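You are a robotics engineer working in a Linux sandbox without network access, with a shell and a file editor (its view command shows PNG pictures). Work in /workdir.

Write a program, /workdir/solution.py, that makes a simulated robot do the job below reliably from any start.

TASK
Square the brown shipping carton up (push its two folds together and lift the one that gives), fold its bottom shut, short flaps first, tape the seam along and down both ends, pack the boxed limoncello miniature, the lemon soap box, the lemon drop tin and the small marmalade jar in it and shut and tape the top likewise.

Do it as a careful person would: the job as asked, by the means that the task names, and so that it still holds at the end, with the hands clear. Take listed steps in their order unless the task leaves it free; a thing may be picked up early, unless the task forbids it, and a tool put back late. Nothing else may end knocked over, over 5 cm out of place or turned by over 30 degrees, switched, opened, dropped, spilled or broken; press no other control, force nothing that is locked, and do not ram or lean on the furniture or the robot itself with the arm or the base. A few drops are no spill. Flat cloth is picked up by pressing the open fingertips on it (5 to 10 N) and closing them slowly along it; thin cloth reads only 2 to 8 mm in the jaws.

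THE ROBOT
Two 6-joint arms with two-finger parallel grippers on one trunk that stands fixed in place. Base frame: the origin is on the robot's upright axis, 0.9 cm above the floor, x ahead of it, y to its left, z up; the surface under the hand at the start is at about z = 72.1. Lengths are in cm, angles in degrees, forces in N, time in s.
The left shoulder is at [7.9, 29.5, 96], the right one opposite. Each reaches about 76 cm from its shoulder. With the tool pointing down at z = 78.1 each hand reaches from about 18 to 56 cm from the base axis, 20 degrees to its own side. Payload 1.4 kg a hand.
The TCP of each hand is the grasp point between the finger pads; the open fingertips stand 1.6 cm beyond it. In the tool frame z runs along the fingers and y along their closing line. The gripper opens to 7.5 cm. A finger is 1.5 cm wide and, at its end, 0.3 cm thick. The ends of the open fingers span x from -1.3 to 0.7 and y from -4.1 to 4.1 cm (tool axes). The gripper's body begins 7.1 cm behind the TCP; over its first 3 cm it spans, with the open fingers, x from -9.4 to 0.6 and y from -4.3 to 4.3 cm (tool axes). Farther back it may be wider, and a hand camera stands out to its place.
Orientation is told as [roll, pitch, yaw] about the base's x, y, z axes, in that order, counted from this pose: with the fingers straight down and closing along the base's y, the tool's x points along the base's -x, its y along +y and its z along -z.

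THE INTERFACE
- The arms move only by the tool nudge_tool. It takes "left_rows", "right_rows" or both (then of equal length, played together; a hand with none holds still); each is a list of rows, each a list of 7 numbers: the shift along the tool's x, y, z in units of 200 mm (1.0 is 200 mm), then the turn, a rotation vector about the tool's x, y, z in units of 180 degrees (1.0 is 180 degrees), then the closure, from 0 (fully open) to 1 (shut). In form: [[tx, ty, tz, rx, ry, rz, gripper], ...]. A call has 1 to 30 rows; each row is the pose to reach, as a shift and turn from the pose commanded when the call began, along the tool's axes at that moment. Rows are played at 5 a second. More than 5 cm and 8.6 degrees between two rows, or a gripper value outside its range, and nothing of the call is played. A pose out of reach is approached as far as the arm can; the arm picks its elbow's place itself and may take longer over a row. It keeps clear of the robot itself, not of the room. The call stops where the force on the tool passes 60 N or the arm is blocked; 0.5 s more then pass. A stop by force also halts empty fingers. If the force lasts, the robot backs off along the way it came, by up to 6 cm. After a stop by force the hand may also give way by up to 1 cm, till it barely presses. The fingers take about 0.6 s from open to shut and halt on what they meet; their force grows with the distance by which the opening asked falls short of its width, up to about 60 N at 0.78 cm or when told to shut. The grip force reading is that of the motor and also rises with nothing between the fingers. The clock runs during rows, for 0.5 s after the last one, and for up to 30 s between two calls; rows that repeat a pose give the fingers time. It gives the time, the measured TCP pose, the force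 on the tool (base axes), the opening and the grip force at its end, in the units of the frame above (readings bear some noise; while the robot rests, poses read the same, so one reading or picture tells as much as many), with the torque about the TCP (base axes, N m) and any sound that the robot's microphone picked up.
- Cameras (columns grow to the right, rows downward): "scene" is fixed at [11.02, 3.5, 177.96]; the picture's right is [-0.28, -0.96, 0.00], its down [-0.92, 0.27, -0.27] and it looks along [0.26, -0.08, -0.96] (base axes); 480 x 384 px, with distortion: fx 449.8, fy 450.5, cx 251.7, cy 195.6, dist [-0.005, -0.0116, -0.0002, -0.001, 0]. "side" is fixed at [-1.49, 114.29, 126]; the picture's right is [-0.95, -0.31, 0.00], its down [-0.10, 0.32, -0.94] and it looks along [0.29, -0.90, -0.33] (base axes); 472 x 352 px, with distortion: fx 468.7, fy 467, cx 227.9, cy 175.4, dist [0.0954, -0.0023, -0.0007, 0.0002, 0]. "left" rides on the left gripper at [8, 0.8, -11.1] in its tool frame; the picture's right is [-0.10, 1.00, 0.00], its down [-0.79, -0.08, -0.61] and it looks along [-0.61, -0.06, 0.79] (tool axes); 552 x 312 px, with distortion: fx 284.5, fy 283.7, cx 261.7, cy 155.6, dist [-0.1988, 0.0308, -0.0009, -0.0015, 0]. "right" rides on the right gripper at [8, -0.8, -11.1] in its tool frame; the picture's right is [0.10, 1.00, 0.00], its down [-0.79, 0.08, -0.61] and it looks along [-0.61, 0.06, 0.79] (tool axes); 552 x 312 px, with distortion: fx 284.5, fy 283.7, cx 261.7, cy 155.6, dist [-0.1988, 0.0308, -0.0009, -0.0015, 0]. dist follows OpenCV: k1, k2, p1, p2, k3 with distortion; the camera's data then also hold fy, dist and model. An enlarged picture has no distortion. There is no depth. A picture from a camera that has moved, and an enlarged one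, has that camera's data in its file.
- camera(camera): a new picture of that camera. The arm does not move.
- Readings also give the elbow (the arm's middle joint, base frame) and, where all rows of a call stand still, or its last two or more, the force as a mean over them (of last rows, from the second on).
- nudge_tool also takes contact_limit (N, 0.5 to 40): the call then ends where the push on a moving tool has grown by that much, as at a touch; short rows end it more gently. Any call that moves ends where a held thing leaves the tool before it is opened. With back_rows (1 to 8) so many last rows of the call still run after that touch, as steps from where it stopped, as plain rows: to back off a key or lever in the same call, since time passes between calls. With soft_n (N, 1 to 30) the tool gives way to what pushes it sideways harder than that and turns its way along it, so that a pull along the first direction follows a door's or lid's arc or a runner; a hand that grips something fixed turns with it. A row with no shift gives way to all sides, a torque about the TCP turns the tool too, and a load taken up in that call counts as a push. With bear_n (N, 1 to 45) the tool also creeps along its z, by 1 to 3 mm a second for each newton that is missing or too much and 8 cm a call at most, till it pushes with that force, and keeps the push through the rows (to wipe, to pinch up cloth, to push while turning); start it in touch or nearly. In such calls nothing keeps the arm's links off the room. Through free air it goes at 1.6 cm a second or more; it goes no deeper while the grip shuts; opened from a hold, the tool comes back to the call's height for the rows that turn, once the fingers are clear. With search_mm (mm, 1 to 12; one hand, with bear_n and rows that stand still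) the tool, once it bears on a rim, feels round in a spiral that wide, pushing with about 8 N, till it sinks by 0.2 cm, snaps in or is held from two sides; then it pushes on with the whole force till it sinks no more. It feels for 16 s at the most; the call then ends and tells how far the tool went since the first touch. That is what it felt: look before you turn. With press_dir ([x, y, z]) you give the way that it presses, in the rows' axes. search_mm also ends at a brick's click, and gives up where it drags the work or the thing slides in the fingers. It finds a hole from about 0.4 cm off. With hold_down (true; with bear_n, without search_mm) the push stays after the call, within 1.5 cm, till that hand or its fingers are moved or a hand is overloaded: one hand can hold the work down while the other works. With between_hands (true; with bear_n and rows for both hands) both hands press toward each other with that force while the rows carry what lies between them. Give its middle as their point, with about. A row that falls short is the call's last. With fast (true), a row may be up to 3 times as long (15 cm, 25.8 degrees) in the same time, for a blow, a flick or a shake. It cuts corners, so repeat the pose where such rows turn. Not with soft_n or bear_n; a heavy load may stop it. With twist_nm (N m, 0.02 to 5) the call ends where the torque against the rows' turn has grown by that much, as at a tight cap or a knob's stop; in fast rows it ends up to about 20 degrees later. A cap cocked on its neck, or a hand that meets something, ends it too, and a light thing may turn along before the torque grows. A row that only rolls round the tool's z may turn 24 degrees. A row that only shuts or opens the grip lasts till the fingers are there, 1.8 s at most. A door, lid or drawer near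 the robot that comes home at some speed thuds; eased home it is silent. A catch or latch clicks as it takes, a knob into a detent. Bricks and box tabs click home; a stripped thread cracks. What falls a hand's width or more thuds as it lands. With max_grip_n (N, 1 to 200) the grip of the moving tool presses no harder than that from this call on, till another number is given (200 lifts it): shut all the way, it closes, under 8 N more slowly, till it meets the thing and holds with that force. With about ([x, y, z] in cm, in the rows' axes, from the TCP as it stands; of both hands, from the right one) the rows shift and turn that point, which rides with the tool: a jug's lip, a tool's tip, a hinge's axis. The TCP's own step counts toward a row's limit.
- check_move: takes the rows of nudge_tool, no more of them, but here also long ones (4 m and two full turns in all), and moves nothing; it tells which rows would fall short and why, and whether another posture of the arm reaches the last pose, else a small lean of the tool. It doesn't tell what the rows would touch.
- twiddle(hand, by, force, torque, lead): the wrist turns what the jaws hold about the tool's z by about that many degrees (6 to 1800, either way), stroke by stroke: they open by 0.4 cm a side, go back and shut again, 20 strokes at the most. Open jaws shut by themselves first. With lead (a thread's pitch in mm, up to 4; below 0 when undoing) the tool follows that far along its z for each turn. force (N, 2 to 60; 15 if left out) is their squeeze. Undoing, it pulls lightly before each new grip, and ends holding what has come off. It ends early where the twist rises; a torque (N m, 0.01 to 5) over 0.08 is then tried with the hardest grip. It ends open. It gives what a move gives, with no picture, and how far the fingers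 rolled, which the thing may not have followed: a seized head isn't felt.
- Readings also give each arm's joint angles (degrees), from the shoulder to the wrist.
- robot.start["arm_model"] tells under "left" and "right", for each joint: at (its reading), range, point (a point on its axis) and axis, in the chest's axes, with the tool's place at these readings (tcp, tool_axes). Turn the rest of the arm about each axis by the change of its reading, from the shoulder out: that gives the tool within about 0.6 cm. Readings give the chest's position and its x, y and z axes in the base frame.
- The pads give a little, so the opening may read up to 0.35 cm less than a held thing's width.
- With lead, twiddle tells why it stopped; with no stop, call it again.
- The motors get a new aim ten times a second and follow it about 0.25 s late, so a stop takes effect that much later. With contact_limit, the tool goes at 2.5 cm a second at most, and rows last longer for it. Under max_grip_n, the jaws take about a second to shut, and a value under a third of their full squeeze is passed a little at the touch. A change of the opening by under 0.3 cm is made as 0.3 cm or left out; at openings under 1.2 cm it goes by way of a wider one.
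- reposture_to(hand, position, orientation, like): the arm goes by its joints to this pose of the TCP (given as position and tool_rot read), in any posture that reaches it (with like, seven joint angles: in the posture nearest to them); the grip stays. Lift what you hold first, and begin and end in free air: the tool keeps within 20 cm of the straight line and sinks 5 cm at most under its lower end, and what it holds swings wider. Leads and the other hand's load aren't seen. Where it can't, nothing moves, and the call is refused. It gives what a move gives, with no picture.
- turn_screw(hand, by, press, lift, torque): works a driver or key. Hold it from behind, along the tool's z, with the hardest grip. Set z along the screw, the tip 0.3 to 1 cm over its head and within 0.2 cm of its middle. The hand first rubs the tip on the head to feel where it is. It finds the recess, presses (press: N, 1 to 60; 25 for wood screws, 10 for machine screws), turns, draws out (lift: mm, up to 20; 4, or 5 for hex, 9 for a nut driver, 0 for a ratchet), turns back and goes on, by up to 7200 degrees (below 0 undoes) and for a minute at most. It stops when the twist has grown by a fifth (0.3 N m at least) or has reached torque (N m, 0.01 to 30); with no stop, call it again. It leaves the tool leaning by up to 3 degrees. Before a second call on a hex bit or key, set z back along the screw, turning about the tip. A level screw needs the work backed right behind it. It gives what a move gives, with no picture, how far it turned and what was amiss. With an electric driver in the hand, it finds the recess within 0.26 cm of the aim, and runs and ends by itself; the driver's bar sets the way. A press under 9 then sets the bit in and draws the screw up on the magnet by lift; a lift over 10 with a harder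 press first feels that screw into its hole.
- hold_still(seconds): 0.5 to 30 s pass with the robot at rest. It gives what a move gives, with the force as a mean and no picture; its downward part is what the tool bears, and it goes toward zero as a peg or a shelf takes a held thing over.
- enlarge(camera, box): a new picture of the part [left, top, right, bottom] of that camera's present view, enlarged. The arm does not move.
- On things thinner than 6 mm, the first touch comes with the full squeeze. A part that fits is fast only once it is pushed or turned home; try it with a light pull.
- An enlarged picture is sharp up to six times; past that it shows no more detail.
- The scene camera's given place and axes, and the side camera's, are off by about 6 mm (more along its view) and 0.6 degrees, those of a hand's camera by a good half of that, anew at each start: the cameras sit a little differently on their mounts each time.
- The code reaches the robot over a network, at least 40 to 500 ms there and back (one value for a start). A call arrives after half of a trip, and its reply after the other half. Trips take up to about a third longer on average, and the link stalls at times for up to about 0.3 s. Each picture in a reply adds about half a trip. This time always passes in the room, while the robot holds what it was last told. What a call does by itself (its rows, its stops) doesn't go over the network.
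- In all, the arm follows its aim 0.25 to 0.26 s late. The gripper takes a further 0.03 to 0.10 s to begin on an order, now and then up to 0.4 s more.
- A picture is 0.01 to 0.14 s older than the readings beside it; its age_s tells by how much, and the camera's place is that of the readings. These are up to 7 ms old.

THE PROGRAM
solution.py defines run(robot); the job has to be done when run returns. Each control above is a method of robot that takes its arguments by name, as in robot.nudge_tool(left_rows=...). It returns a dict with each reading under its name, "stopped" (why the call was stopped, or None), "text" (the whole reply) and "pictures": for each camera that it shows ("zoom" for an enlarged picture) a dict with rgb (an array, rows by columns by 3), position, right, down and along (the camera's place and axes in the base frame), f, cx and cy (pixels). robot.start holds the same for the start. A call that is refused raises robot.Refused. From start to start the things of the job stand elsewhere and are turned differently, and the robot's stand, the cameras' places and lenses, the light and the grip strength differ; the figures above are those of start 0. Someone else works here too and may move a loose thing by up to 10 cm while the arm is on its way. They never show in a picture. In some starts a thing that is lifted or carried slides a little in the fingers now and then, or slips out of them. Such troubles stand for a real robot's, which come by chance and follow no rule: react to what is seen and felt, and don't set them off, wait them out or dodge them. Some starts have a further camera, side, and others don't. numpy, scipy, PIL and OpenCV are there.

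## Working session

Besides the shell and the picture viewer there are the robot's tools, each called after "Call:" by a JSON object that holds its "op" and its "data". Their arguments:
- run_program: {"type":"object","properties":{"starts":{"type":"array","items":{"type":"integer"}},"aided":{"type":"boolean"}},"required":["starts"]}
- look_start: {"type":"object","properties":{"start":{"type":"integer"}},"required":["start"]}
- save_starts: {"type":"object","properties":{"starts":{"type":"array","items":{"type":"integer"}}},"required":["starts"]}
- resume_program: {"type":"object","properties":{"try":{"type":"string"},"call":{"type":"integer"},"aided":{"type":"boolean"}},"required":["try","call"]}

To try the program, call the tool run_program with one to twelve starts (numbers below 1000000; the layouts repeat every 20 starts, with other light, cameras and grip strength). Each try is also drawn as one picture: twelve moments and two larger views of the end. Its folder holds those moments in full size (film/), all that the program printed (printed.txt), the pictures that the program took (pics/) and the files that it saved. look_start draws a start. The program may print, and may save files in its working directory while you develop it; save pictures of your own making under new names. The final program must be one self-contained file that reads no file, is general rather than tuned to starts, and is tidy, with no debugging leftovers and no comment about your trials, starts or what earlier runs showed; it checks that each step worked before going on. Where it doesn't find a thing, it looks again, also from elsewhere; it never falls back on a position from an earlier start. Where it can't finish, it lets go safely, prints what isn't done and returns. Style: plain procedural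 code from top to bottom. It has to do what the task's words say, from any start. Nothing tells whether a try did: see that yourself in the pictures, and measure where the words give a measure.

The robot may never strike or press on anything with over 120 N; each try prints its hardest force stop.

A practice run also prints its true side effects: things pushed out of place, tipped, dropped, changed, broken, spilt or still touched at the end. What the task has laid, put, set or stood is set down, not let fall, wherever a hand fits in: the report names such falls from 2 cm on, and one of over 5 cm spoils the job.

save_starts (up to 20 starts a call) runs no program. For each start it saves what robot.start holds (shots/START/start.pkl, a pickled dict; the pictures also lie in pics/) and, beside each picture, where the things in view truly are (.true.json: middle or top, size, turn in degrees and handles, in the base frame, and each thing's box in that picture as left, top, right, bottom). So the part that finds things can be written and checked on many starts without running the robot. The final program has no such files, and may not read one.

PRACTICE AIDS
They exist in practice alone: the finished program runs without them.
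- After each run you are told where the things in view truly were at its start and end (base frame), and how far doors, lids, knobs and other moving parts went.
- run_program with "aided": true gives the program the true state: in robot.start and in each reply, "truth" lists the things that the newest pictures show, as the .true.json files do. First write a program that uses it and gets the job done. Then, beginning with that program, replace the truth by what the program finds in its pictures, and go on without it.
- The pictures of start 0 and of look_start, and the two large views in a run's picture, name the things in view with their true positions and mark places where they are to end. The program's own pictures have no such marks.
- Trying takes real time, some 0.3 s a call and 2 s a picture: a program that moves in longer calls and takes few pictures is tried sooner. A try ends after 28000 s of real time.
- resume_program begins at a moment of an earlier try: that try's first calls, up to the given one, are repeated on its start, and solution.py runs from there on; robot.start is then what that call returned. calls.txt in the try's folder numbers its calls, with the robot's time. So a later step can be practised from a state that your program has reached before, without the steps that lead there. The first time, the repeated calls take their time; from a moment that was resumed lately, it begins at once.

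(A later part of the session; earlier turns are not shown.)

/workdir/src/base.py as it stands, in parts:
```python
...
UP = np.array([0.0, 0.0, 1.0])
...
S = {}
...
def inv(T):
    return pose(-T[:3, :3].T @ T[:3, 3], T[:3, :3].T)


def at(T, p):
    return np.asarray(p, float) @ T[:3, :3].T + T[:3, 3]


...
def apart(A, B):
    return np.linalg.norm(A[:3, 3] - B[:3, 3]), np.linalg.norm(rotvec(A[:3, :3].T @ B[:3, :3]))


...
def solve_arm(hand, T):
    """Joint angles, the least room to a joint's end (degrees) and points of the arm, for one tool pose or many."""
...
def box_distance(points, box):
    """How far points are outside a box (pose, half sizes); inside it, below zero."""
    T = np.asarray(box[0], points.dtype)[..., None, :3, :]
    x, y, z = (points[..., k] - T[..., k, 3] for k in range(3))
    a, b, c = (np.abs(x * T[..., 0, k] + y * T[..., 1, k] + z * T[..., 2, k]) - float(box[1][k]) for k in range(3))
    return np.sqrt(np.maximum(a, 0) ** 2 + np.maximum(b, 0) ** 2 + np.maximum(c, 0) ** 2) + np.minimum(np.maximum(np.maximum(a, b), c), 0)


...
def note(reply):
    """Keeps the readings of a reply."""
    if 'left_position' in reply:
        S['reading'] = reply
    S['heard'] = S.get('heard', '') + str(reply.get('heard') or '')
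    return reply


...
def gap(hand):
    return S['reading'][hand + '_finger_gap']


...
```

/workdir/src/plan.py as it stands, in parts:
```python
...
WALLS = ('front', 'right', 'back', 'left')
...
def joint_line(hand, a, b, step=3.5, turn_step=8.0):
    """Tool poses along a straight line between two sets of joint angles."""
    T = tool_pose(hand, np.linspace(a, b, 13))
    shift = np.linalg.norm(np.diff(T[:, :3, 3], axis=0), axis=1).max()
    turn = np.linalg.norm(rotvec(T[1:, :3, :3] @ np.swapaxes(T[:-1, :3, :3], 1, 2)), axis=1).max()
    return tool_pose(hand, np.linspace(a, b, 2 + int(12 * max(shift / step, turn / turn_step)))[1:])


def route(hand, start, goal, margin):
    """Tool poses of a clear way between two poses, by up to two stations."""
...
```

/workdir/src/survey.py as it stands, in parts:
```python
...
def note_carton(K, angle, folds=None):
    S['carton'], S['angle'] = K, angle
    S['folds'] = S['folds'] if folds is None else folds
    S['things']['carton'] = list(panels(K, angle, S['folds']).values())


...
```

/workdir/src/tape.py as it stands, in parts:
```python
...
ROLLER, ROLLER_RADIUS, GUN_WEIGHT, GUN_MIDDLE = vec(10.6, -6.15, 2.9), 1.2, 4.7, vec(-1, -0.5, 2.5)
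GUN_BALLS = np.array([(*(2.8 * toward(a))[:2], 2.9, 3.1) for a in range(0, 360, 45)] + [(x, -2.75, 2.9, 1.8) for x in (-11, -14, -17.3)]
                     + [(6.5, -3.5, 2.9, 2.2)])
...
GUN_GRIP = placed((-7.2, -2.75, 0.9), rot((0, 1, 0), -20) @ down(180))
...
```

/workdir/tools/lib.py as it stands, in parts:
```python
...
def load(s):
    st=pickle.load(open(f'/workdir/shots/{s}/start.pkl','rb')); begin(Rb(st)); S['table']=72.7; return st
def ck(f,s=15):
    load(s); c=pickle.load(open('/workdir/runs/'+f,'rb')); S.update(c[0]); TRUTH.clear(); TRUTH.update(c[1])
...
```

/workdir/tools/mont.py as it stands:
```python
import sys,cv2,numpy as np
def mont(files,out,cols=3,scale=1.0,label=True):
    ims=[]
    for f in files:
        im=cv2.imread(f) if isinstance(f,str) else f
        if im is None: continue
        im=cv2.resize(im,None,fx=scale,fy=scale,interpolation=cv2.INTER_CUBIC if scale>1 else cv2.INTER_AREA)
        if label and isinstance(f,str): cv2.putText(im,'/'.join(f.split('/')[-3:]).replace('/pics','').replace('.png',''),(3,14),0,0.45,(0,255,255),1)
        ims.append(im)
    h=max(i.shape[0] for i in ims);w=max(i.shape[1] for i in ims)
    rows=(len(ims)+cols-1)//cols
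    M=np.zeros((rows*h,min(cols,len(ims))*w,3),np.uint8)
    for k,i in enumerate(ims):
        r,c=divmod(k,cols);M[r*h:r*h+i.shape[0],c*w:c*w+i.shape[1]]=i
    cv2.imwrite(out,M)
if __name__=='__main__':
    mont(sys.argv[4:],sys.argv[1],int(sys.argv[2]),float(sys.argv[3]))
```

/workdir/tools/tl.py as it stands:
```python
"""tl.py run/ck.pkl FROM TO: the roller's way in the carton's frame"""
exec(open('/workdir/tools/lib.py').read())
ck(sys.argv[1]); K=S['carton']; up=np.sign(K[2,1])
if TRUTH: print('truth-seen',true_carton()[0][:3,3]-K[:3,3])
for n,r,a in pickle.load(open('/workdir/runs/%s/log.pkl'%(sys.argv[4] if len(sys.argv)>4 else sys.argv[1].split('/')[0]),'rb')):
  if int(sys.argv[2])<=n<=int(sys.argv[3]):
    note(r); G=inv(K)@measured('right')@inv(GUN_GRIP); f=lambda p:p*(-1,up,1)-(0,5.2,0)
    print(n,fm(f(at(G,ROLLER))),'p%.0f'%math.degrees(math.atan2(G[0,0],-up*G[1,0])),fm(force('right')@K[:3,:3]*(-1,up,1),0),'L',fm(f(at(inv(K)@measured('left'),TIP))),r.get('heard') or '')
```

```bash
cd /workdir && python3 tools/tl.py 083_start14/ck_3.pkl 367 378 | cut -c1-170; sed -n '367,380p' runs/083_start14/calls.txt | cut -c1-150; python3 tools/tl.py 083_start15/ck_3.pkl 370 382 | cut -c1-170; cat src/plan.py; grep -n "def park" -A22 src/find.py
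```

```text
truth-seen [-0.02 -0.15  0.36]
367 (11.0 -5.7 -0.2) p57 (7 -3 -1) L (4.1 -1.0 7.0) 
369 (11.7 -5.3 0.4) p30 (4 -5 1) L (4.1 -1.0 7.0) snap
370 (16.0 -5.8 0.2) p28 (-2 -5 -2) L (4.2 -1.0 7.0) 
372 (16.0 -5.7 0.2) p28 (-0 -5 -1) L (4.9 3.9 6.5) 
374 (16.1 -5.7 0.2) p28 (-1 -4 -1) L (52.9 26.7 25.6) 
375 (-32.0 -3.8 -5.5) p-50 (8 -6 -1) L (52.9 26.7 25.7) 
376 (-41.8 -7.6 -21.3) p91 (3 -3 1) L (52.9 26.7 25.6) 
377 (-41.9 -14.8 -21.4) p90 (3 1 1) L (52.9 26.7 25.6) 
378 (-41.9 -14.8 -21.3) p90 (1 0 0) L (52.9 26.7 25.6) 
367 694.9 s nudge_tool
368 695.2 s check_move
369 699.4 s nudge_tool
370 702.1 s nudge_tool
371 702.2 s check_move
372 705.8 s nudge_tool
373 705.9 s check_move
374 710.7 s nudge_tool
375 717.7 s nudge_tool
376 719.9 s nudge_tool
377 724.2 s nudge_tool
378 725.0 s nudge_tool
379 726.6 s nudge_tool
380 728.2 s nudge_tool
truth-seen [-0.15 -0.51  0.64]
370 (11.7 -2.8 -0.1) p55 (8 -4 -0) L (5.0 -0.9 5.8) rip
371 (11.7 -4.3 -0.0) p55 (8 -2 -1) L (5.0 -0.9 5.8) rip
372 (11.8 -5.7 0.2) p55 (7 -2 -2) L (5.0 -0.9 5.8) 
373 (12.4 -4.8 1.0) p29 (5 -4 1) L (5.0 -0.9 5.8) snap
374 (16.2 -5.4 0.2) p28 (-1 -4 -1) L (5.0 -0.9 5.8) 
375 (16.2 -5.4 0.2) p28 (-1 -4 -1) L (5.0 5.1 5.9) 
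376 (16.2 -5.4 0.2) p28 (-1 -3 -1) L (52.0 28.2 28.0) 
377 (-36.2 -6.0 -1.3) p148 (5 -5 -1) L (52.0 28.2 28.0) 
378 (-38.7 -7.3 -4.6) p94 (10 -4 -1) L (52.1 28.2 28.0) 
379 (-38.5 -14.6 -4.8) p90 (-5 0 -0) L (52.1 28.2 28.0) 
380 (-38.5 -14.7 -4.9) p90 (2 0 -0) L (52.1 28.2 28.0) 
381 (-38.5 -14.7 -4.9) p90 (-2 1 -0) L (52.1 28.2 28.0) 
382 (-38.4 -8.4 -4.7) p89 (2 0 0) L (52.1 28.2 28.0) 
# ---------------------------------------------------------------- the carton's shape

LENGTH, WIDTH, HEIGHT, BOARD, FLAP = 22.0, 15.0, 10.1, 0.35, 7.55
WALLS = ('front', 'right', 'back', 'left')
ENDS = {'bottom': -1, 'top': 1}


def panels(K, angle=90.0, folds=None):
    """Boxes (pose, half sizes) of walls and flaps. K is the carton's middle: x along the long walls, y to its top."""
    half = WIDTH / 2 * vec(math.cos(math.radians(angle)), 0, math.sin(math.radians(angle)))
    corners = [vec(x * LENGTH / 2, 0, 0) + s * half for x, s in ((-1, -1), (1, -1), (1, 1), (-1, 1))]
    boxes = {}
    for i, wall in enumerate(WALLS):
        a, b = corners[i], corners[(i + 1) % 4]
        span, height = np.linalg.norm(b - a) / 2, HEIGHT / 2 - BOARD * (i % 2)
        W = K @ pose((a + b) / 2, axes(np.cross(b - a, (0, 1, 0)), b - a)) @ pose((0, 0, -BOARD / 2))
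        boxes[wall] = (W, vec(span, height, BOARD / 2))
        for end, s in ENDS.items():
            hinge = W @ pose((0, s * height, 0), rot((s, 0, 0), (folds or {}).get((wall, end), 0.0)))
            boxes[wall, end] = (hinge @ pose((0, s * FLAP / 2, 0)), vec(span - BOARD, FLAP / 2, BOARD / 2))
    return boxes


# ---------------------------------------------------------------- keeping clear

def other(hand):
    return HANDS[hand == 'left']


def clearance(hand, T, opening=None, boxes=None, touching=False, partner=True, handled=()):
    """Room to the joints' ends and distance to all that is known, for a stack of tool poses; fingers may meet handled boxes."""
    room, middles, radii = arm_balls(hand, T, S['gap'][hand] if opening is None else opening, S['held'][hand])
    if boxes is None:
        boxes = [box for thing in S['things'].values() for box in thing]
    middles = np.moveaxis(np.ascontiguousarray(np.moveaxis(middles, -1, 0), np.float32), 0, -1)
    free = middles[..., 2] - float(S['table'])
    for box in boxes:
        free = np.minimum(free, box_distance(middles, box))
    if touching:
        free[..., :PALM] = (free[..., :PALM] - radii[:PALM]) * np.repeat(8 / (1.8 - FINGER[:, 1]), 2) + radii[:PALM]
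        free[..., :2] = 9
    for box in handled:
        free[..., PALM:] = np.minimum(free[..., PALM:], box_distance(middles[..., PALM:, :], box) + 1)
    free = np.minimum(free, box_distance(middles, PLATE) - 1.5)
    for place in FEET.values():
        foot = box_distance(middles[..., :-len(ARM_RADII), :], (pose(place - 4 * UP), vec(6, 6, 8)))
        free[..., :-len(ARM_RADII)] = np.minimum(free[..., :-len(ARM_RADII)], foot - 1.5)
    if partner is not False:
        mate = other(hand)
        _, theirs, sizes = arm_balls(mate, measured(mate) if partner is True else partner, S['gap'][mate], S['held'][mate])
        free = np.minimum(free, (ball_distances(middles, np.float32(theirs)) - sizes).min(-1) - 3)
    return room, (free - radii).min(-1)


def joint_line(hand, a, b, step=3.5, turn_step=8.0):
    """Tool poses along a straight line between two sets of joint angles."""
    T = tool_pose(hand, np.linspace(a, b, 13))
    shift = np.linalg.norm(np.diff(T[:, :3, 3], axis=0), axis=1).max()
    turn = np.linalg.norm(rotvec(T[1:, :3, :3] @ np.swapaxes(T[:-1, :3, :3], 1, 2)), axis=1).max()
    return tool_pose(hand, np.linspace(a, b, 2 + int(12 * max(shift / step, turn / turn_step)))[1:])


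def route(hand, start, goal, margin):
    """Tool poses of a clear way between two poses, by up to two stations."""
    ends = np.array([start, goal])
    a, b = solve_arm(hand, ends)[0]
    end_room = clearance(hand, ends)[1] - 0.3

    def clear(p, q):
        T = joint_line(hand, p, q, 2.0, 5.0)
        away = np.linalg.norm(T[:, None, :3, 3] - ends[:, :3, 3], axis=-1)
        return (clearance(hand, T)[1] >= np.minimum(margin, (end_room + 0.2 * away).min(1))).all()

    def length(*way):
        return sum(np.linalg.norm((p - q) * vec(1, 1, 0.7, 0.4, 0.4, 0.25), axis=-1) for p, q in zip(way, way[1:]))

    way = [a, b]
    if not clear(a, b):
        dice = np.random.default_rng(0)
        stations = a + (b - a) * dice.random((900, 1)) + dice.normal(size=(900, 6)) * dice.uniform(4, 35, (900, 1))
        stations = np.clip(stations, JOINT_RANGE[:, 0] + vec(5, 5, 30, 5, 8, 5), JOINT_RANGE[:, 1] - 8)
        T = tool_pose(hand, stations)
        stations = stations[(clearance(hand, T)[1] > margin) & (np.abs(solve_arm(hand, T)[0] - stations).max(1) < 1)]
        firsts, lasts = [], []
        for q in stations[np.argsort(length(a, stations, b))]:
            first, last = clear(a, q), clear(q, b)
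            ways = [[a, q, b]] if first and last else [[a, q, p, b] for p in lasts[:5] if first] + [[a, p, q, b] for p in firsts[:5] if last]
            way = next((w for w in ways if len(w) == 3 or clear(w[1], w[2])), None)
            if way:
                break
            firsts, lasts = firsts + [q] * int(first), lasts + [q] * int(last)
        else:
            if margin < 1:
                raise Failed('no clear way for the %s hand' % hand)
            return route(hand, start, goal, min(margin - 1.5, 3))
    return [T for p, q in zip(way, way[1:]) for T in joint_line(hand, p, q)]


def travel(hand, goal, opening=None, margin=3.0):
    """Takes a hand through free air to a pose."""
    room, free = clearance(hand, goal, opening)
    if room < -15 or free < -1.5:
        raise Failed('the %s hand cannot reach where it should go' % hand)
    before = S['gap'][hand]
    S['gap'][hand] = max(before, opening or 0)
    play({hand: route(hand, S['aim'][hand], goal, margin) + [goal]}, {hand: before if opening is None else opening})


def slanted(azimuths, leans, rolls):
    """All hand rotations with the fingers leaning so far from straight down toward these headings, and so rolled."""
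    grid = np.stack(np.meshgrid(azimuths, -np.asarray(leans, float), rolls, indexing='ij'), -1).reshape(-1, 3)
    return Rotation.from_euler('ZYZ', grid, degrees=True).as_matrix() @ FINGERS_DOWN


def placed(points, R, spot=TIP):
    """Tool poses that put a spot of the hand at these points; for a stack of rotations, one row of poses for each."""
    R = R[:, None] if R.ndim == 3 else R
    return pose(np.asarray(points, float) - R @ np.asarray(spot, float), R)


def merits(hand, paths, bonus=0.0, enough=2.5, **settings):
    """How well each of these paths (paths x poses x 4 x 4) keeps clear of things and of the joints' ends."""
    room = solve_arm(hand, paths)[1].min(1)
    able = room > 3
    free = np.full(len(paths), -99.0)
    if able.any():
        free[able] = clearance(hand, paths[able], **settings)[1].min(1)
    least = np.minimum(free, room / 6)
    return np.minimum(least, enough) + 3 * np.minimum(least - 0.5, 0) + 0.05 * np.minimum(free, 6) + 0.01 * np.minimum(room, 30) + bonus


def choose(hand, paths, bonus=0.0, enough=2.5, **settings):
    """Which of these paths is the best, and its merit."""
    merit = merits(hand, paths, bonus, enough, **settings)
    k = np.argmax(merit)
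    dbg_choice(hand, paths[k], settings)  #dev
    return k, merit[k]


def pairs_apart(lefts, rights, opening):
    """The least distance between the two arms, for each of the left paths with each of the right; the fingers may come nearer."""
    (_, ours, radii), (_, theirs, _) = arm_balls('left', lefts, opening), arm_balls('right', rights, opening)
    radii, theirs = np.float32(radii - 0.8 * (np.arange(len(radii)) < PALM)), np.float32(theirs)
    return np.array([(ball_distances(balls, theirs) - (radii + radii[:, None])).reshape(len(rights), -1).min(1) for balls in np.float32(ours)])


def choose_pair(paths, bonus, enough=1.5, **settings):
    """The best two paths to be played together, one of each hand's."""
    best = {}
    for hand in HANDS:
        merit = merits(hand, paths[hand], bonus[hand], enough, partner=False, **settings)
        order = np.argsort(-merit)[:max(1, np.sum(merit > merit.max() - 4))]
        order = order[np.unique(np.geomspace(1, len(order), 70).astype(int) - 1)]
        best[hand] = paths[hand][order], merit[order]
    free = pairs_apart(best['left'][0], best['right'][0], settings['opening'])
    total = best['left'][1][:, None] + best['right'][1] + np.minimum(free, 5) + 3 * np.minimum(free - 3.5, 0)
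    pair = {hand: best[hand][0][k] for hand, k in zip(HANDS, np.unravel_index(total.argmax(), total.shape))}
    for h in HANDS: dbg_choice(h, pair[h], dict(settings, partner=False))  #dev
    if S.get('verbose', 0) > 1: print('   apart %.1f' % arms_apart(*pair.values()).min())  #dev
    return pair
89:def park(*hands):
90-    """Takes the hands out of the view, giving all things a wide berth. A hand that a stop has put off its aim is set right there."""
91-    for hand in hands:
92-        T = tool_pose(hand, vec(-25, -25, 85, 70, 90, 0))
93-        if apart(T, S['aim'][hand])[0] > 3:
94-            travel(hand, T, margin=6)
95-            if (apart(T, measured(hand)) > vec(1.1, 4)).any():
96-                print('   bearings', hand, fm(apart(T, measured(hand))))  #dev
97-                take_bearings(hand)
98-
99-
100-def calibrate():
101-    """Looks at the flat carton from many postures, to learn where the hands and cameras truly are."""
102-    for _ in range(3):
103-        K, views = S['carton'], []
104-        for hand in HANDS:
105-            views += [look_from(hand, T) for T in viewpoints(hand, K[:3, 3], 9)]
106-            park(hand)
107-        views.append(see_flat_carton(on_bench(K[:3, 3]), 15))
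108-        if np.linalg.norm(apart(K, S['carton']) / vec(0.4, 1.5)) < 1:
109-            break
110-    for reaches in ((45, 20, 8, 3, 2), (6, 3, 2, 2)):
111-        K = adjust(K, views, reaches)
```

```bash
cd /workdir && grep -n "gun" src/spot.py src/survey.py src/find.py | cut -c1-220; cat > /tmp/gr.py <<'EOF'
exec(open('/workdir/tools/lib.py').read())
for run in sys.argv[1:]:
  log=pickle.load(open('/workdir/runs/%s/log.pkl'%run,'rb'))
  for c,end in ((3,'bottom'),(6,'top')):
    if not glob.glob('/workdir/runs/%s/ck_%d.pkl'%(run,c)): continue
    ck(run+'/ck_%d.pkl'%c); n0=S['calls'] if 'calls' in S else None
    import re
    n0=int(re.search(r'CHECKPOINT %d call (\d+)'%c,open('/workdir/runs/%s/log.txt'%run).read()).group(1))
    note_carton(S['carton'], S['angle'], {**S['folds'], **{(wall, end): 90 for wall in WALLS}})
    S['things'].pop('gun',None)
    S['held']['right']=np.column_stack([at(inv(GUN_GRIP), GUN_BALLS[:, :3]), GUN_BALLS[:, 3]]); S['gap']['right']=0
    prev=None; out=[]
    for n,r,a in log:
      if n0<n<n0+90 and 'right_position' in r:
        note(r)
        if prev is not None and abs(gap('right')-2.2)<.2 and apart(prev,a['right'])[0]>15:
          T=joint_line('right',solve_arm('right',prev)[0],solve_arm('right',a['right'])[0],1,3)
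          try: T=np.array(route('right',prev,a['right'],3))
          except Failed: continue
          P=np.array([at(t@inv(GUN_GRIP),ROLLER+np.outer((-2.5,0,2.5),UP)) for t in T]).reshape(-1,3)
          out.append('%d: %.1f'%(n,min(box_distance(P,b).min() for b in S['things']['carton'])-1.2))
        prev=a['right']
    print(run,end,out)
EOF
python3 /tmp/gr.py 083_start{6,8,10,13,14,15,17,2}
```

```text
src/spot.py:33:    'gun': (0.5, [prism((45, 80, 135), SQUARE, -12.3, -2.75, 13, 2.6, 1.6, 4.2), prism((120, 88, 62), ROUND, 9.2, -3.5, 1.8, 2.2, 1, 5),
src/survey.py:3:BULK = {'gun': [((0, 0, 2.9), (5, 5, 2.9)), ((8, -4.5, 2.9), (3.8, 2.8, 2.9)), ((-12.3, -2.75, 2.9), (6.5, 1.4, 1.8))],
src/survey.py:5:ALIKE = {'flat carton': 0.45, 'gun': 0.55, **dict.fromkeys(GOODS, 0.58)}
src/survey.py:61:            expected = name != 'gun' or (name in S['poses'] and apart(G, S['poses'][name])[1] < 20)
src/survey.py:123:    note_thing('gun', seek('gun', middle - (0, 35, 0), 42, [view]))
083_start6 bottom ['352: -0.8', '389: 4.0']
083_start6 top ['836: -0.6', '877: 1.5', '898: 0.0']
083_start8 bottom ['1065: 1.0']
083_start8 top ['1551: 0.8', '1592: 0.5']
083_start10 bottom ['392: 1.5', '431: 3.6']
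083_start10 top ['868: 0.3', '906: 3.8', '929: -0.4']
083_start13 bottom ['463: -1.1', '502: 5.4', '503: 25.2']
083_start13 top ['970: -0.1', '1008: 4.2']
083_start14 bottom ['330: -1.0', '375: 1.4', '376: 20.8']
083_start14 top ['831: 0.4', '868: 0.2']
083_start15 bottom ['338: -0.8', '377: 4.7']
083_start15 top ['836: -0.6', '879: 0.4']
083_start17 bottom ['483: -0.4', '523: 1.1']
083_start17 top ['999: -0.6', '1039: 0.3']
083_start2 bottom ['333: -1.2', '371: 1.7', '392: 0.6']
```

```bash
cd /workdir && cat > tools/lt.py <<'EOF'
"""lt.py GLOB: every 'left the tool' stop, with gaps and grip forces around it"""
import pickle,glob,sys,re
for f in sorted(glob.glob('/workdir/runs/%s/log.pkl'%sys.argv[1])):
  log=[(n,r) for n,r,a in pickle.load(open(f,'rb')) if 'left_position' in r]
  for i,(n,r) in enumerate(log):
    if 'left the tool' in str(r.get('text'))+str(r.get('stopped')):
      h=re.search(r'\((left|right) hand\)',str(r.get('text'))+str(r.get('stopped'))); h=h.group(1) if h else 'right'
      print(f.split('/')[-2],n,h[0],' '.join(('[%s]' if m==n else '%s')%('%.2f/%.0f%s'%(q[h+'_finger_gap'],q[h+'_finger_force'],' '+q['heard'] if q.get('heard') else '')) for m,q in log[max(0,i-3):i+4]))
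EOF
python3 tools/lt.py '08[0-3]_*'
```

```text
080_start0 463 r 2.18/60 2.18/60 2.18/60 [0.00/46] 0.00/46 0.00/46 6.94/0
080_start0 819 r 0.00/46 7.50/0 7.49/0 [2.09/2] 2.09/2 7.50/0 7.50/0
080_start0 914 r 7.01/0 7.03/0 2.18/60 [0.00/44] 0.00/45 0.00/45 6.96/0
080_start12 272 r 0.00/40 7.50/0 7.50/0 [2.13/2] 2.10/2 7.48/1 7.48/0
080_start18 221 r 7.50/0 7.50/0 7.50/0 [1.95/2] 1.95/2 7.50/0 7.50/0
080_start4 192 r 0.00/40 7.46/0 7.46/0 [2.09/2] 2.08/2 7.50/0 7.50/0
080_start7 907 r 6.06/2 6.06/2 5.22/10 [3.58/1] 0.00/46 0.00/46 0.00/46
083_start10 244 r 0.00/38 7.49/0 7.49/0 [1.96/2] 1.96/2 7.46/0 7.46/0
083_start10 526 l 7.49/0 7.49/0 3.64/10 [1.99/0] 4.03/0 4.03/0 4.03/0
083_start13 617 l 7.50/0 7.50/0 3.93/6 [1.10/0] 4.00/0 4.00/0 4.00/0
083_start13 928 r 7.01/0 7.01/0 2.18/52 [0.00/36] 0.00/36 0.00/36 0.00/36
083_start13 1166 r 6.99/0 6.99/0 2.18/53 [0.00/36] 0.00/37 0.00/37 0.00/37
083_start14 219 r 0.00/44 7.50/0 7.49/0 [1.93/3] 1.92/2 7.50/0 7.50/0
083_start14 508 r 7.48/0 7.48/0 3.58/7 [2.27/0] 3.98/0 3.98/0 3.98/0
083_start14 702 r 0.00/43 7.48/0 7.46/0 [1.93/2] 1.92/2 7.50/0 7.50/0
083_start14 869 r 2.18/57 2.18/57 2.18/57 [0.00/44] 0.00/44 0.00/43 0.00/43
083_start16 512 r 7.47/0 7.47/0 4.39/5 [3.83/11] 3.83/11 3.83/11 3.83/11
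083_start17 343 r 0.00/41 7.48/0 7.48/0 [2.07/2] 2.04/1 7.48/0 7.48/0
083_start17 868 r 0.00/41 7.51/0 7.48/0 [2.07/2] 2.04/1 7.48/2 7.45/0
083_start2 543 r 7.49/0 7.49/0 4.34/6 [3.96/7] 3.96/8 3.96/7 3.96/7
083_start6 232 r 0.00/42 7.47/0 7.47/0 [2.00/2] 2.00/2 7.51/0 7.51/0
083_start6 708 r 0.00/42 7.47/0 7.44/0 [1.92/2] 1.92/1 7.51/0 7.47/0
083_start9 412 r 0.00/37 7.47/0 7.47/0 [1.93/3] 1.93/3 7.46/0 7.46/0
```

```bash
cd /workdir && cat > tools/gg.py <<'EOF'
"""gg.py GLOB: grips of goods: gap/force over the following calls"""
import pickle,glob,sys,re
for f in sorted(glob.glob('/workdir/runs/%s/log.pkl'%sys.argv[1])):
  log=[(n,r) for n,r,a in pickle.load(open(f,'rb')) if 'left_position' in r]
  for i,(n,r) in enumerate(log[1:],1):
    for h in ('left','right'):
      if log[i-1][1][h+'_finger_gap']>7.2 and 2.8<r[h+'_finger_gap']<6.6 and r[h+'_finger_force']>3:
        print(f.split('/')[-2][4:],n,h[0],' '.join('%.2f/%.0f%s'%(q[h+'_finger_gap'],q[h+'_finger_force'],' '+q['heard'] if q.get('heard') else '') for m,q in log[i:i+4]))
EOF
python3 tools/gg.py '083_*' | head -70; cat runs/083_start14/printed.txt | tail -20 | cut -c1-300
```

```text
start10 525 l 3.64/10 1.99/0 4.03/0 4.03/0
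start10 539 l 3.60/10 3.60/11 3.60/10 3.60/10
start10 558 r 3.64/10 3.64/10 3.64/10 3.64/10
start10 582 l 4.87/10 4.87/11 4.87/10 4.87/10
start10 601 r 4.83/10 4.83/10 4.83/10 4.83/10
start10 625 r 5.60/14 5.60/14 5.60/14 5.60/14
start10 650 r 5.04/14 5.04/13 5.04/13 5.04/13
start13 616 l 3.93/6 1.10/0 4.00/0 4.00/0
start13 630 r 3.98/7 3.96/6 3.96/6 3.96/6
start13 654 l 5.13/6 5.13/6 5.13/6 5.13/6
start13 673 r 5.13/6 5.13/6 5.13/7 5.13/6
start13 692 r 5.12/6 5.12/6 5.12/5 5.12/6
start13 716 r 5.10/14 5.10/14 5.10/14 5.10/14
start13 740 r 5.49/14 5.49/14 5.49/14 5.49/14
start14 488 l 3.57/8 crack 3.57/7 3.57/8 3.57/8
start14 507 r 3.58/7 2.27/0 3.98/0 3.98/0
start14 521 r 3.57/6 3.57/6 3.57/6 3.57/6
start14 545 l 5.21/6 5.21/6 5.21/6 5.21/6
start14 564 r 5.21/8 5.21/8 5.21/8 5.21/8
start14 588 r 5.59/12 5.59/12 5.59/12 5.59/11
start14 612 r 5.22/8 5.22/8 5.22/8 5.22/8
start15 473 l 3.89/7 3.89/7 3.89/7 3.89/7
start15 492 r 3.89/7 3.89/7 3.89/7 3.89/8
start15 516 l 5.17/10 5.17/9 5.17/10 5.17/10
start15 535 r 5.15/7 5.15/7 5.15/8 5.15/7
start15 560 l 4.81/14 4.81/15 4.81/14 4.81/14
start15 579 r 4.79/8 4.79/8 4.79/8 4.79/7
start15 603 l 5.81/16 5.81/16 5.80/15 5.80/15
start15 622 r 5.78/15 5.78/15 5.75/13 5.75/13
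start16 479 l 3.83/6 3.83/6 3.83/6 3.83/6
start16 498 r 4.68/9 4.68/10 7.47/0 7.47/0
start16 511 r 4.39/5 3.83/11 3.83/11 3.83/11
start17 628 l 3.81/8 3.81/8 3.81/7 3.81/7
start17 649 r 3.77/7 3.77/8 3.77/7 3.77/8
start17 675 l 5.27/9 5.27/9 5.27/9 5.27/8
start17 696 r 5.27/11 5.27/10 5.27/10 5.27/10
start17 722 r 5.92/12 5.92/13 5.88/12 5.88/12
start17 748 l 5.81/9 5.81/9 5.81/10 5.81/9
start17 769 r 5.78/16 5.78/16 5.75/13 5.75/13
start2 542 r 4.34/6 3.96/7 3.96/8 3.96/7
start6 488 l 3.85/10 3.85/10 3.81/10 3.81/10
start6 507 r 3.81/9 3.81/10 3.85/10 3.85/10
start6 531 l 5.22/7 5.22/7 5.22/7 5.22/7
start6 550 r 5.25/7 5.25/7 5.22/7 5.22/6
start6 574 r 5.51/14 5.51/14 5.51/14 5.51/14
start6 598 l 5.18/16 5.18/15 5.18/16 5.18/16
start6 617 r 5.14/15 5.14/15 5.14/15 5.14/15
start8 1195 l 3.88/5 3.88/5 3.88/5 3.88/5
start8 1214 r 3.88/7 3.88/7 3.88/7 3.88/7
start8 1238 l 5.24/7 5.24/6 5.24/6 5.24/6
start8 1257 r 5.24/6 5.24/6 5.24/6 5.24/6
start8 1281 l 5.24/8 5.24/9 5.24/9 5.24/9
start8 1300 r 5.27/10 5.27/9 5.27/10 5.27/9
start8 1324 r 5.15/16 5.15/16 5.15/16 5.15/16
[ WARN:0@1089.075] global loadsave.cpp:1063 imwrite_ Unsupported depth image for selected encoder is fallbacked to CV_8U.
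Trouble: a thing slipped out of the fingers
Trouble: a hand met something
Trouble: the left hand cannot reach where it should go
Trouble: the left hand cannot reach where it should go
Trouble: the left hand cannot reach where it should go
Not done: tape the top, put the tape gun back
```

```bash
cd /workdir && python3 - <<'EOF'
import pickle
for run,ns in (('083_start14',(486,487,488,489)),('083_start15',(472,473)),('083_start16',(497,498,499,510,511))):
  for n,r,a in pickle.load(open('runs/%s/log.pkl'%run,'rb')):
    if n in ns:
      h='right' if run[-2:]=='16' else 'left'
      print(run,n,{k.replace(h+'_',''):v for k,v in r.items() if (k.startswith(h) or k in('clock','heard','stopped')) and 'elbow' not in k and 'joint' not in k})
EOF
grep -l crack runs/*/log.txt runs/*/printed.txt; grep -B3 -A2 crack $(grep -l crack runs/0[0-7]*/log.txt runs/0[0-7]*/printed.txt runs/08[0-2]*/log.txt 2>/dev/null) | cut -c1-200 | head -60; sed -n '/CHECKPOINT 4/,$p' runs/083_start16/log.txt | cut -c1-170 | head -30
```

```text
083_start14 486 {'stopped': None, 'clock': 917.4, 'position': [44.14, 10.85, 76.21], 'tool_rot': [-0.2, 5.0, 60.6], 'force': [0.3, 0.2, 0.9], 'torque': [0.0, 0.11, -0.03], 'finger_gap': 7.5, 'finger_force': 0.1}
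083_start14 487 {'stopped': None, 'clock': 918.2, 'position': [44.15, 10.98, 76.11], 'tool_rot': [0.0, 5.1, 60.8], 'force': [-1.6, 0.2, -0.9], 'torque': [0.01, 0.0, 0.03], 'finger_gap': 7.5, 'finger_force': 0.0}
083_start14 488 {'stopped': None, 'clock': 923.1, 'position': [44.11, 10.95, 75.91], 'tool_rot': [0.0, 4.9, 60.6], 'force': [0.4, 0.4, 1.4], 'mean force': [0.07, 0.01, 0.41], 'torque': [0.01, 0.0, -0.02], 'finger_gap': 3.57, 'finger_force': 7.9, 'heard': 'crack'}
083_start14 489 {'stopped': None, 'clock': 925.0, 'position': [44.09, 11.19, 82.35], 'tool_rot': [0.8, 5.0, 60.8], 'force': [1.1, -0.6, -2.5], 'torque': [-0.03, -0.03, -0.02], 'finger_gap': 3.57, 'finger_force': 7.3}
083_start15 472 {'stopped': None, 'clock': 1081.5, 'position': [62.37, 20.72, 75.87], 'tool_rot': [-0.1, -28.2, -7.1], 'force': [1.8, -1.6, 0.1], 'torque': [0.03, 0.02, -0.01], 'finger_gap': 7.5, 'finger_force': 0.0}
083_start15 473 {'stopped': None, 'clock': 1086.2, 'position': [62.36, 20.76, 75.82], 'tool_rot': [-0.3, -28.3, -7.4], 'force': [2.6, -0.5, -0.5], 'mean force': [0.44, -0.21, -0.23], 'torque': [0.02, 0.08, 0.0], 'finger_gap': 3.89, 'finger_force': 7.2}
083_start16 497 {'stopped': None, 'clock': 982.8, 'position': [28.13, 7.93, 75.39], 'tool_rot': [1.0, -9.1, 76.7], 'force': [-0.9, -2.3, 1.7], 'torque': [0.05, -0.03, -0.02], 'finger_gap': 7.47, 'finger_force': 0.0}
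083_start16 498 {'stopped': None, 'clock': 986.8, 'position': [28.42, 8.04, 75.44], 'tool_rot': [0.5, -9.3, 76.7], 'force': [1.3, 0.9, 0.4], 'mean force': [0.39, -0.36, 0.52], 'torque': [0.06, -0.02, 0.05], 'finger_gap': 4.68, 'finger_force': 9.2}
083_start16 499 {'stopped': None, 'clock': 987.6, 'position': [28.47, 8.03, 75.46], 'tool_rot': [0.4, -9.4, 76.7], 'force': [0.7, -0.1, -0.3], 'torque': [0.03, 0.01, 0.04], 'finger_gap': 4.68, 'finger_force': 9.7}
083_start16 510 {'stopped': None, 'clock': 1023.1, 'position': [27.93, 7.85, 75.38], 'tool_rot': [1.0, -9.2, 76.8], 'force': [-3.5, -5.5, 1.8], 'torque': [0.05, -0.03, -0.03], 'finger_gap': 7.47, 'finger_force': 0.1}
083_start16 511 {'stopped': None, 'clock': 1027.3, 'position': [28.26, 7.92, 75.39], 'tool_rot': [0.2, -9.3, 77.0], 'force': [0.7, -0.9, 1.1], 'mean force': [-0.07, -0.54, 0.84], 'torque': [-0.01, -0.1, 0.0], 'finger_gap': 4.39, 'finger_force': 5.0}
runs/080_start2/log.txt
runs/083_start14/log.txt
runs/018_start15/printed.txt
runs/021_start15/printed.txt
runs/018_start15/printed.txt-[12] pressed carton (50.3 -20.1 72.7) e az -103 z -0.00 fz 0.00 nz 1.00 ang 2.0  
runs/018_start15/printed.txt-(24.89 -2.19 0.05)(1 -1 -0)
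runs/018_start15/printed.txt-(24.35 -2.15 4.13)(-0 -0 0)
runs/018_start15/printed.txt:[17] crack carton (50.6 -19.1 72.6) e az -104 z 0.00 fz -0.00 nz 1.00 ang 2.0  
runs/018_start15/printed.txt-[21] free carton (51.4 -19.4 72.7) e az -106 z -0.00 fz -0.00 nz 1.00 ang 2.0  
runs/018_start15/printed.txt:CHECKPOINT crack call 22 clock 48.7
runs/018_start15/printed.txt-Traceback (most recent call last):
runs/018_start15/printed.txt-  File "<frozen runpy>", line 203, in _run_module_as_main
--
runs/021_start15/printed.txt-lifted r (25.36 -2.56 4.18)(1 -3 -2)
runs/021_start15/printed.txt-[79] lifted carton (50.4 -19.2 77.5) e az -97 z 0.00 fz 0.38 nz 0.93 ang 3.4  bb=1
runs/021_start15/printed.txt-   lying [ 51.4 -18.9  72.2] [-97.9   3.8] share 0.87
runs/021_start15/printed.txt:[82] cracked carton (51.3 -19.5 72.6) e az -98 z -0.00 fz 0.00 nz 1.00 ang 2.0  
runs/021_start15/printed.txt:CHECKPOINT crack call 83 clock 170.4
runs/021_start15/printed.txt-   choose left 137 free 2.3 room 19 z [ 0.28 -0.31 -0.91] q [26. 69. 56. 31. 81. 25.]
runs/021_start15/printed.txt-   choose right 53 free 4.7 room 42 z [ 0.34  0.64 -0.69] q [-5. 36. 90. 32. 49. 16.]
--
runs/080_start2/log.txt-   limoncello left take -403.1 put 2.1 pitch 12
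runs/080_start2/log.txt-   limoncello right take 0.3 put 1.6 pitch -24
runs/080_start2/log.txt-   close limoncello 0.73 (-0.2 0.1) 0
runs/080_start2/log.txt:   [462] heard: crack
runs/080_start2/log.txt-   grip 3.24 at r (0.09 -0.11 0.82)(3 0 1) gap 3.26 at r (0.00 0.02 1.39)(-2 -4 2)
runs/080_start2/log.txt-[472] pack_thing: (43 -28 -80) a88  sh0.73 | a87 
CHECKPOINT 4 call 402 clock 796.7
[416] lay_carton: (45 -18 -49) a87  sh0.62 | a88 
[431] carry r 1.2 2-8 to (45 -20 -64): (44 -20 -65) a86  sh0.65 | a87 
[452] pair (2 5 6): (44 -20 -64) a87 (-30 -27) sh0.65 | a88 lt=-30 rt=-28
[470] carry r 2.3 0-9 to (43 -28 -80): (43 -28 -80) a88  sh0.77 | a88 
[471] pack_thing: (43 -28 -80) a88  sh0.78 | a88 
   limoncello right take 0.6 put -0.1 pitch -12
   limoncello left take 1.9 put 1.9 pitch -6
   limoncello right take 0.7 put 2.0 pitch 6
   close limoncello 0.75 (0.0 0.2) 3
   grip 3.83 at l (-0.55 -0.05 0.72)(-1 0 -0) gap 3.83 at l (0.49 0.06 1.76)(-3 3 8)
[490] pack_thing: (43 -28 -80) a88  sh0.77 | a88 
   limoncello right take 1.9 put -0.1 pitch -12
   close limoncello 0.55 (-0.2 0.5) 3
   grip 4.68 at r (0.15 0.20 1.00)(1 1 0) [503] pack_thing: (43 -28 -80) a88  sh0.77 | a88 
   limoncello right take 1.9 put -0.1 pitch -12
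   close limoncello 0.55 (-0.4 0.3) 0
   grip 4.39 at r (0.17 0.30 0.96)(1 -1 1)    [512] stopped in row 4 (right hand): the held thing left the tool; the commanded pose is now the measured one
   seek limoncello scene 0.24 (16.8 14.0 72.4) -50 5.0 9
   seek limoncello left 0.28 (17.3 5.9 72.4) 40 0.0 1
   seek limoncello left 0.23 (45.8 -6.1 72.4) 26 1.0 1
   seek limoncello left 0.37 (21.1 -7.8 72.4) 93 0.0 1
   [527] heard: thud
   seek limoncello right 0.23 (17.3 -3.7 72.4) 10 0.0 1
   seek limoncello right 0.22 (41.3 28.8 72.4) -121 1.0 9
   seek limoncello right 0.33 (40.0 10.5 72.4) -3 1.0 1
Trouble: the limoncello is not to be seen
   FAILED [536] seek:1016 < see_thing:1021 < find_fallen:2067 < pack_thing:2092 < pack_goods:2107
[544] take_stock: (43 -28 -80) a88 (2 -27 -1 -30) sh0.84 | a88 bt=-1 ft=1 lt=-30 rt=-28
[545] pack_thing: (43 -28 -80) a88  sh0.85 | a88 
```

```bash
cd /workdir && cat > solution.py <<'EOF'
def run(robot):
    def g(gap, n=3, **o):
        r = robot.nudge_tool(left_rows=[[0,0,0,0,0,0,1-gap/7.5]]*n, **o)
        return r
    def show(r, t0): return '%.2f/%.0f/%.1fs%s' % (r['left_finger_gap'], r['left_finger_force'], r['clock']-t0, ' '+r['heard'] if r.get('heard') else '')
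    print('pre-closed:')
    for k in range(45):
        t0 = g(4.6 + 0.02*k, max_grip_n=200 if k == 0 else 7.5)['clock']
        r = g(0, 7, max_grip_n=7.5); print(show(r, t0), end=' ')
        if r.get('heard'): return
    print('\nharder:')
    for f in (9, 11, 13, 15, 18, 21, 25, 30, 36, 45, 60):
        t0 = r['clock']; r = g(0, 7, max_grip_n=f); print(f, show(r, t0), end='; ')
        if r.get('heard'): return
EOF
```

```text
(no output)
```

Call:
{"op": "resume_program", "data": {"try": "083_start14", "call": 487}}

```text
start 14: the program ran to its end; ended at 1051 s after 62 calls; force stops 0; side effects: order mini broken; order mini is still touched; picture: runs/084_start14/film.png
truly, at the start (base frame, cm): brown shipping carton middle [39.8, -17.6, 73.2], turned -66.0 degrees; boxed limoncello miniature middle [44.1, 11.1, 75.9], turned 61.0 degrees; brown shipping carton inside top [35.7, -19.5, 80.9], turned -66.0 degrees; lemon soap box middle [51.5, 6.4, 75.4], turned 61.0 degrees; lemon drop tin middle [32.4, 13.0, 75.4], turned 58.0 degrees; small marmalade jar middle [37.3, 20.8, 75.9], turned 58.0 degrees; order board middle [42.3, 12.2, 73.4], turned 58.0 degrees; brown shipping carton left bottom flap middle [30.6, -17.9, 73.8], turned to 0.0 degrees (shut 90.0, open 0.0); brown shipping carton left wall middle [38.3, -14.4, 73.8], turned to 2.0 degrees (shut 90.0, open 0.0); brown shipping carton front bottom flap middle [31.7, -21.3, 73.2], turned to 0.0 degrees (shut 90.0, open 0.0); brown shipping carton left top flap middle [46.1, -10.9, 73.8], turned to 0.0 degrees (shut 90.0, open 0.0); brown shipping carton front top flap middle [47.9, -14.0, 73.2], turned to 0.0 degrees (shut 90.0, open 0.0); brown shipping carton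 back bottom flap middle [37.8, -35.0, 74.1], turned to 0.0 degrees (shut 90.0, open 0.0); brown shipping carton back wall middle [45.9, -31.3, 74.1], turned to 178.0 degrees (shut 90.0, open 0.0); brown shipping carton back top flap middle [54.0, -27.6, 74.1], turned to 0.0 degrees (shut 90.0, open 0.0); brown shipping carton right top flap middle [55.1, -31.0, 73.5], turned to -0.0 degrees (shut 90.0, open 0.0)
truly, at the end (base frame, cm): brown shipping carton middle [50.9, -26.6, 78.3], turned -80.0 degrees; boxed limoncello miniature middle [44.1, 11.1, 75.9], turned 60.0 degrees; brown shipping carton inside top [43.4, -27.9, 73.8], turned -80.0 degrees; lemon soap box middle [51.5, 6.4, 75.4], turned 61.0 degrees; lemon drop tin middle [32.4, 13.0, 75.4], turned 58.0 degrees; small marmalade jar middle [37.3, 20.8, 75.9], turned 58.0 degrees; order board middle [42.3, 12.2, 73.4], turned 58.0 degrees; brown shipping carton left wall middle [41.5, -17.2, 78.3], turned to 87.4 degrees (shut 90.0, open 0.0); brown shipping carton left top flap middle [41.1, -15.4, 86.3], turned to -29.2 degrees (shut 90.0, open 0.0); brown shipping carton left bottom flap middle [42.3, -20.9, 73.6], turned to 89.8 degrees (shut 90.0, open 0.0); brown shipping carton back top flap middle [35.8, -29.8, 87.1], turned to -1.0 degrees (shut 90.0, open 0.0); brown shipping carton right top flap middle [45.7, -40.7, 86.4], turned to -24.0 degrees (shut 90.0, open 0.0); brown shipping carton front bottom flap middle [47.2, -27.2, 73.2], turned to 90.1 degrees (shut 90.0, open 0.0); brown shipping carton front top flap middle [50.9, -26.6, 87.1], turned to 0.5 degrees (shut 90.0, open 0.0); brown shipping carton back bottom flap middle [39.7, -29.2, 73.2], turned to 90.1 degrees (shut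 90.0, open 0.0); lemon print tea towel middle [84.6, 5.8, 74.8], its own corners [[94.0, 6.8, 73.1], [82.0, 17.3, 73.1], [77.4, -7.5, 73.1], [98.3, 3.1, 73.1]], 31% lying open
truly, parts that move: brown shipping carton left bottom flap turns from 90 (shut) to 0 (open) degrees: 0 at the start, -3.7 to 154.1 on the way, 89.8 at the end; brown shipping carton left wall turns from 90 (shut) to 0 (open) degrees: 2 at the start, 2 to 135 on the way, 87.4 at the end; brown shipping carton front bottom flap turns from 90 (shut) to 0 (open) degrees: 0 at the start, -3 to 90.3 on the way, 90.1 at the end; brown shipping carton left top flap turns from 90 (shut) to 0 (open) degrees: 0 at the start, -57.7 to 0 on the way, -29.2 at the end; brown shipping carton front top flap turns from 90 (shut) to 0 (open) degrees: 0 at the start, -1 to 3 on the way, 0.5 at the end; brown shipping carton back bottom flap turns from 90 (shut) to 0 (open) degrees: 0 at the start, -2.3 to 90.3 on the way, 90.1 at the end; brown shipping carton back wall turns from 90 (shut) to 0 (open) degrees: 178 at the start, 45 to 178 on the way, 92.6 at the end; brown shipping carton back top flap turns from 90 (shut) to 0 (open) degrees: 0 at the start, -2.3 to 2.6 on the way, -1 at the end
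pre-closed:
3.86/10/2.6s 3.89/7/2.5s 3.86/9/2.6s 3.89/7/2.6s 3.89/6/2.4s 3.89/6/2.4s 3.86/10/2.7s 3.78/6/2.6s 3.77/9/2.6s 3.75/11/2.8s 3.77/7/2.6s 3.75/10/2.9s 3.77/7/2.8s 3.78/6/2.9s 3.79/5/2.6s 3.79/5/2.9s 3.78/6/2.8s 3.70/7/3.0s 3.67/10/3.0s 3.67/11/2.8s 3.67/12/3.0s 3.70/7/3.3s 3.67/11/3.0s 3.70/7/3.1s 3.70/6/3.0s 3.70/6/3.0s 3.70/6/3.1s 3.70/6/3.0s 3.63/7/3.0s 3.61/10/3.2s 3.57/8/3.2s crack
```

```bash
cd /workdir && cat > solution.py <<'EOF'
def run(robot):
    def g(gap, n=3, **o):
        r = robot.nudge_tool(left_rows=[[0,0,0,0,0,0,1-gap/7.5]]*n, **o)
        return r
    def show(r): return '%.2f/%.0f%s' % (r['left_finger_gap'], r['left_finger_force'], ' '+r['heard'] if r.get('heard') else '')
    for first, n in ((1.5, 14), (3, 30), (5, 20)):
      print('\nfirst', first)
      for k in range(n):
        t0 = g(4.7 + 0.03*k, max_grip_n=200)['clock']
        r = g(0, 4, max_grip_n=first); print(show(r) + ('/%.0fs' % (r['clock'] - t0) if k % 5 == 0 else ''), end='>')
        r = g(0, 4, max_grip_n=7); print(show(r), end=' ')
        if r.get('heard'): return
EOF
```

```text
(no output)
```

Call:
{"op": "resume_program", "data": {"try": "083_start14", "call": 487}}

```text
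start 14: the program ran to its end; ended at 1260 s after 192 calls; force stops 0; side effects: order mini broken; order mini is still touched; picture: runs/085_start14/film.png
truly, at the start (base frame, cm): brown shipping carton middle [39.8, -17.6, 73.2], turned -66.0 degrees; boxed limoncello miniature middle [44.1, 11.1, 75.9], turned 61.0 degrees; brown shipping carton inside top [35.7, -19.5, 80.9], turned -66.0 degrees; lemon soap box middle [51.5, 6.4, 75.4], turned 61.0 degrees; lemon drop tin middle [32.4, 13.0, 75.4], turned 58.0 degrees; small marmalade jar middle [37.3, 20.8, 75.9], turned 58.0 degrees; order board middle [42.3, 12.2, 73.4], turned 58.0 degrees; brown shipping carton left bottom flap middle [30.6, -17.9, 73.8], turned to 0.0 degrees (shut 90.0, open 0.0); brown shipping carton left wall middle [38.3, -14.4, 73.8], turned to 2.0 degrees (shut 90.0, open 0.0); brown shipping carton front bottom flap middle [31.7, -21.3, 73.2], turned to 0.0 degrees (shut 90.0, open 0.0); brown shipping carton left top flap middle [46.1, -10.9, 73.8], turned to 0.0 degrees (shut 90.0, open 0.0); brown shipping carton front top flap middle [47.9, -14.0, 73.2], turned to 0.0 degrees (shut 90.0, open 0.0); brown shipping carton back bottom flap middle [37.8, -35.0, 74.1], turned to 0.0 degrees (shut 90.0, open 0.0); brown shipping carton back wall middle [45.9, -31.3, 74.1], turned to 178.0 degrees (shut 90.0, open 0.0); brown shipping carton back top flap middle [54.0, -27.6, 74.1], turned to 0.0 degrees (shut 90.0, open 0.0); brown shipping carton right top flap middle [55.1, -31.0, 73.5], turned to -0.0 degrees (shut 90.0, open 0.0)
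truly, at the end (base frame, cm): brown shipping carton middle [50.9, -26.6, 78.3], turned -80.0 degrees; boxed limoncello miniature middle [44.1, 11.1, 75.9], turned 60.0 degrees; brown shipping carton inside top [43.4, -27.9, 73.8], turned -80.0 degrees; lemon soap box middle [51.5, 6.4, 75.4], turned 61.0 degrees; lemon drop tin middle [32.4, 13.0, 75.4], turned 58.0 degrees; small marmalade jar middle [37.3, 20.8, 75.9], turned 58.0 degrees; order board middle [42.3, 12.2, 73.4], turned 58.0 degrees; brown shipping carton left wall middle [41.5, -17.2, 78.3], turned to 87.4 degrees (shut 90.0, open 0.0); brown shipping carton left top flap middle [41.1, -15.4, 86.3], turned to -29.2 degrees (shut 90.0, open 0.0); brown shipping carton left bottom flap middle [42.3, -20.9, 73.6], turned to 89.8 degrees (shut 90.0, open 0.0); brown shipping carton back top flap middle [35.8, -29.8, 87.1], turned to -1.0 degrees (shut 90.0, open 0.0); brown shipping carton right top flap middle [45.7, -40.7, 86.4], turned to -24.0 degrees (shut 90.0, open 0.0); brown shipping carton front bottom flap middle [47.2, -27.2, 73.2], turned to 90.1 degrees (shut 90.0, open 0.0); brown shipping carton front top flap middle [50.9, -26.6, 87.1], turned to 0.5 degrees (shut 90.0, open 0.0); brown shipping carton back bottom flap middle [39.7, -29.2, 73.2], turned to 90.1 degrees (shut 90.0, open 0.0); lemon print tea towel middle [84.6, 5.8, 74.8], its own corners [[94.0, 6.8, 73.1], [82.0, 17.3, 73.1], [77.4, -7.5, 73.1], [98.3, 3.1, 73.1]], 31% lying open
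truly, parts that move: brown shipping carton left bottom flap turns from 90 (shut) to 0 (open) degrees: 0 at the start, 0 to 89.8 on the way, 89.8 at the end; brown shipping carton left wall turns from 90 (shut) to 0 (open) degrees: 2 at the start, 2 to 87.4 on the way, 87.4 at the end; brown shipping carton front bottom flap turns from 90 (shut) to 0 (open) degrees: 0 at the start, 0 to 90.1 on the way, 90.1 at the end; brown shipping carton left top flap turns from 90 (shut) to 0 (open) degrees: 0 at the start, -29.2 to 0 on the way, -29.2 at the end; brown shipping carton front top flap turns from 90 (shut) to 0 (open) degrees: 0 at the start, 0 to 0.5 on the way, 0.5 at the end; brown shipping carton back bottom flap turns from 90 (shut) to 0 (open) degrees: 0 at the start, 0 to 90.1 on the way, 90.1 at the end; brown shipping carton back wall turns from 90 (shut) to 0 (open) degrees: 178 at the start, 178 to 178 on the way, 178 at the end; brown shipping carton back top flap turns from 90 (shut) to 0 (open) degrees: 0 at the start, -1 to 0 on the way, -1 at the end

first 1.5
3.91/6/2s>3.91/6 3.91/6>3.91/5 3.93/2>3.84/7 3.75/6>3.75/6 3.68/6>3.68/6 3.72/2/2s>3.61/7 3.58/6 crack>3.58/5 3.56/6>3.56/6 3.56/5>3.56/6 3.56/6>3.56/6 3.58/2/2s>3.56/6 3.56/5>3.56/6 3.58/2>3.54/6 3.56/5>3.56/6 
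first 3
3.58/2/2s>3.54/6 3.58/2>3.56/5 3.54/7>3.54/7 3.51/6>3.51/6 3.50/6>3.50/5 3.50/5/2s>3.50/6 3.50/6>3.50/5 3.50/6>3.50/6 3.50/6>3.50/6 3.54/2>3.50/6 3.54/3/2s>3.50/6 3.54/2>3.49/7 3.53/2>3.49/7 3.49/6>3.49/6 3.47/6>3.47/6 3.49/5/3s>3.49/4 3.49/6>3.49/6 3.49/6>3.49/6 3.46/7>3.46/7 3.50/2>3.44/8 3.49/2/3s>3.44/8 3.44/6>3.44/7 3.44/7>3.44/7 3.44/6>3.44/6 3.44/6>3.44/6 3.44/6/3s>3.44/6 3.44/7>3.44/7 3.49/2>3.43/7 3.49/2>3.44/6 3.49/3>3.44/7 
first 5
3.44/7/2s>3.44/7 3.44/6>3.44/7 3.42/9>3.42/10 3.44/6>3.44/7 3.44/7>3.44/6 3.44/6/2s>3.44/6 3.44/6>3.44/6 3.42/7>3.42/7 3.42/8>3.42/7 3.42/7>3.42/7 3.40/10/2s>3.40/10 3.42/7>3.42/7 3.42/7>3.42/7 3.42/6>3.42/6 3.42/6>3.42/6 3.42/6/3s>3.42/7 3.40/7>3.40/7 3.40/7>3.40/7 3.40/7>3.40/7 3.40/7>3.40/6
```

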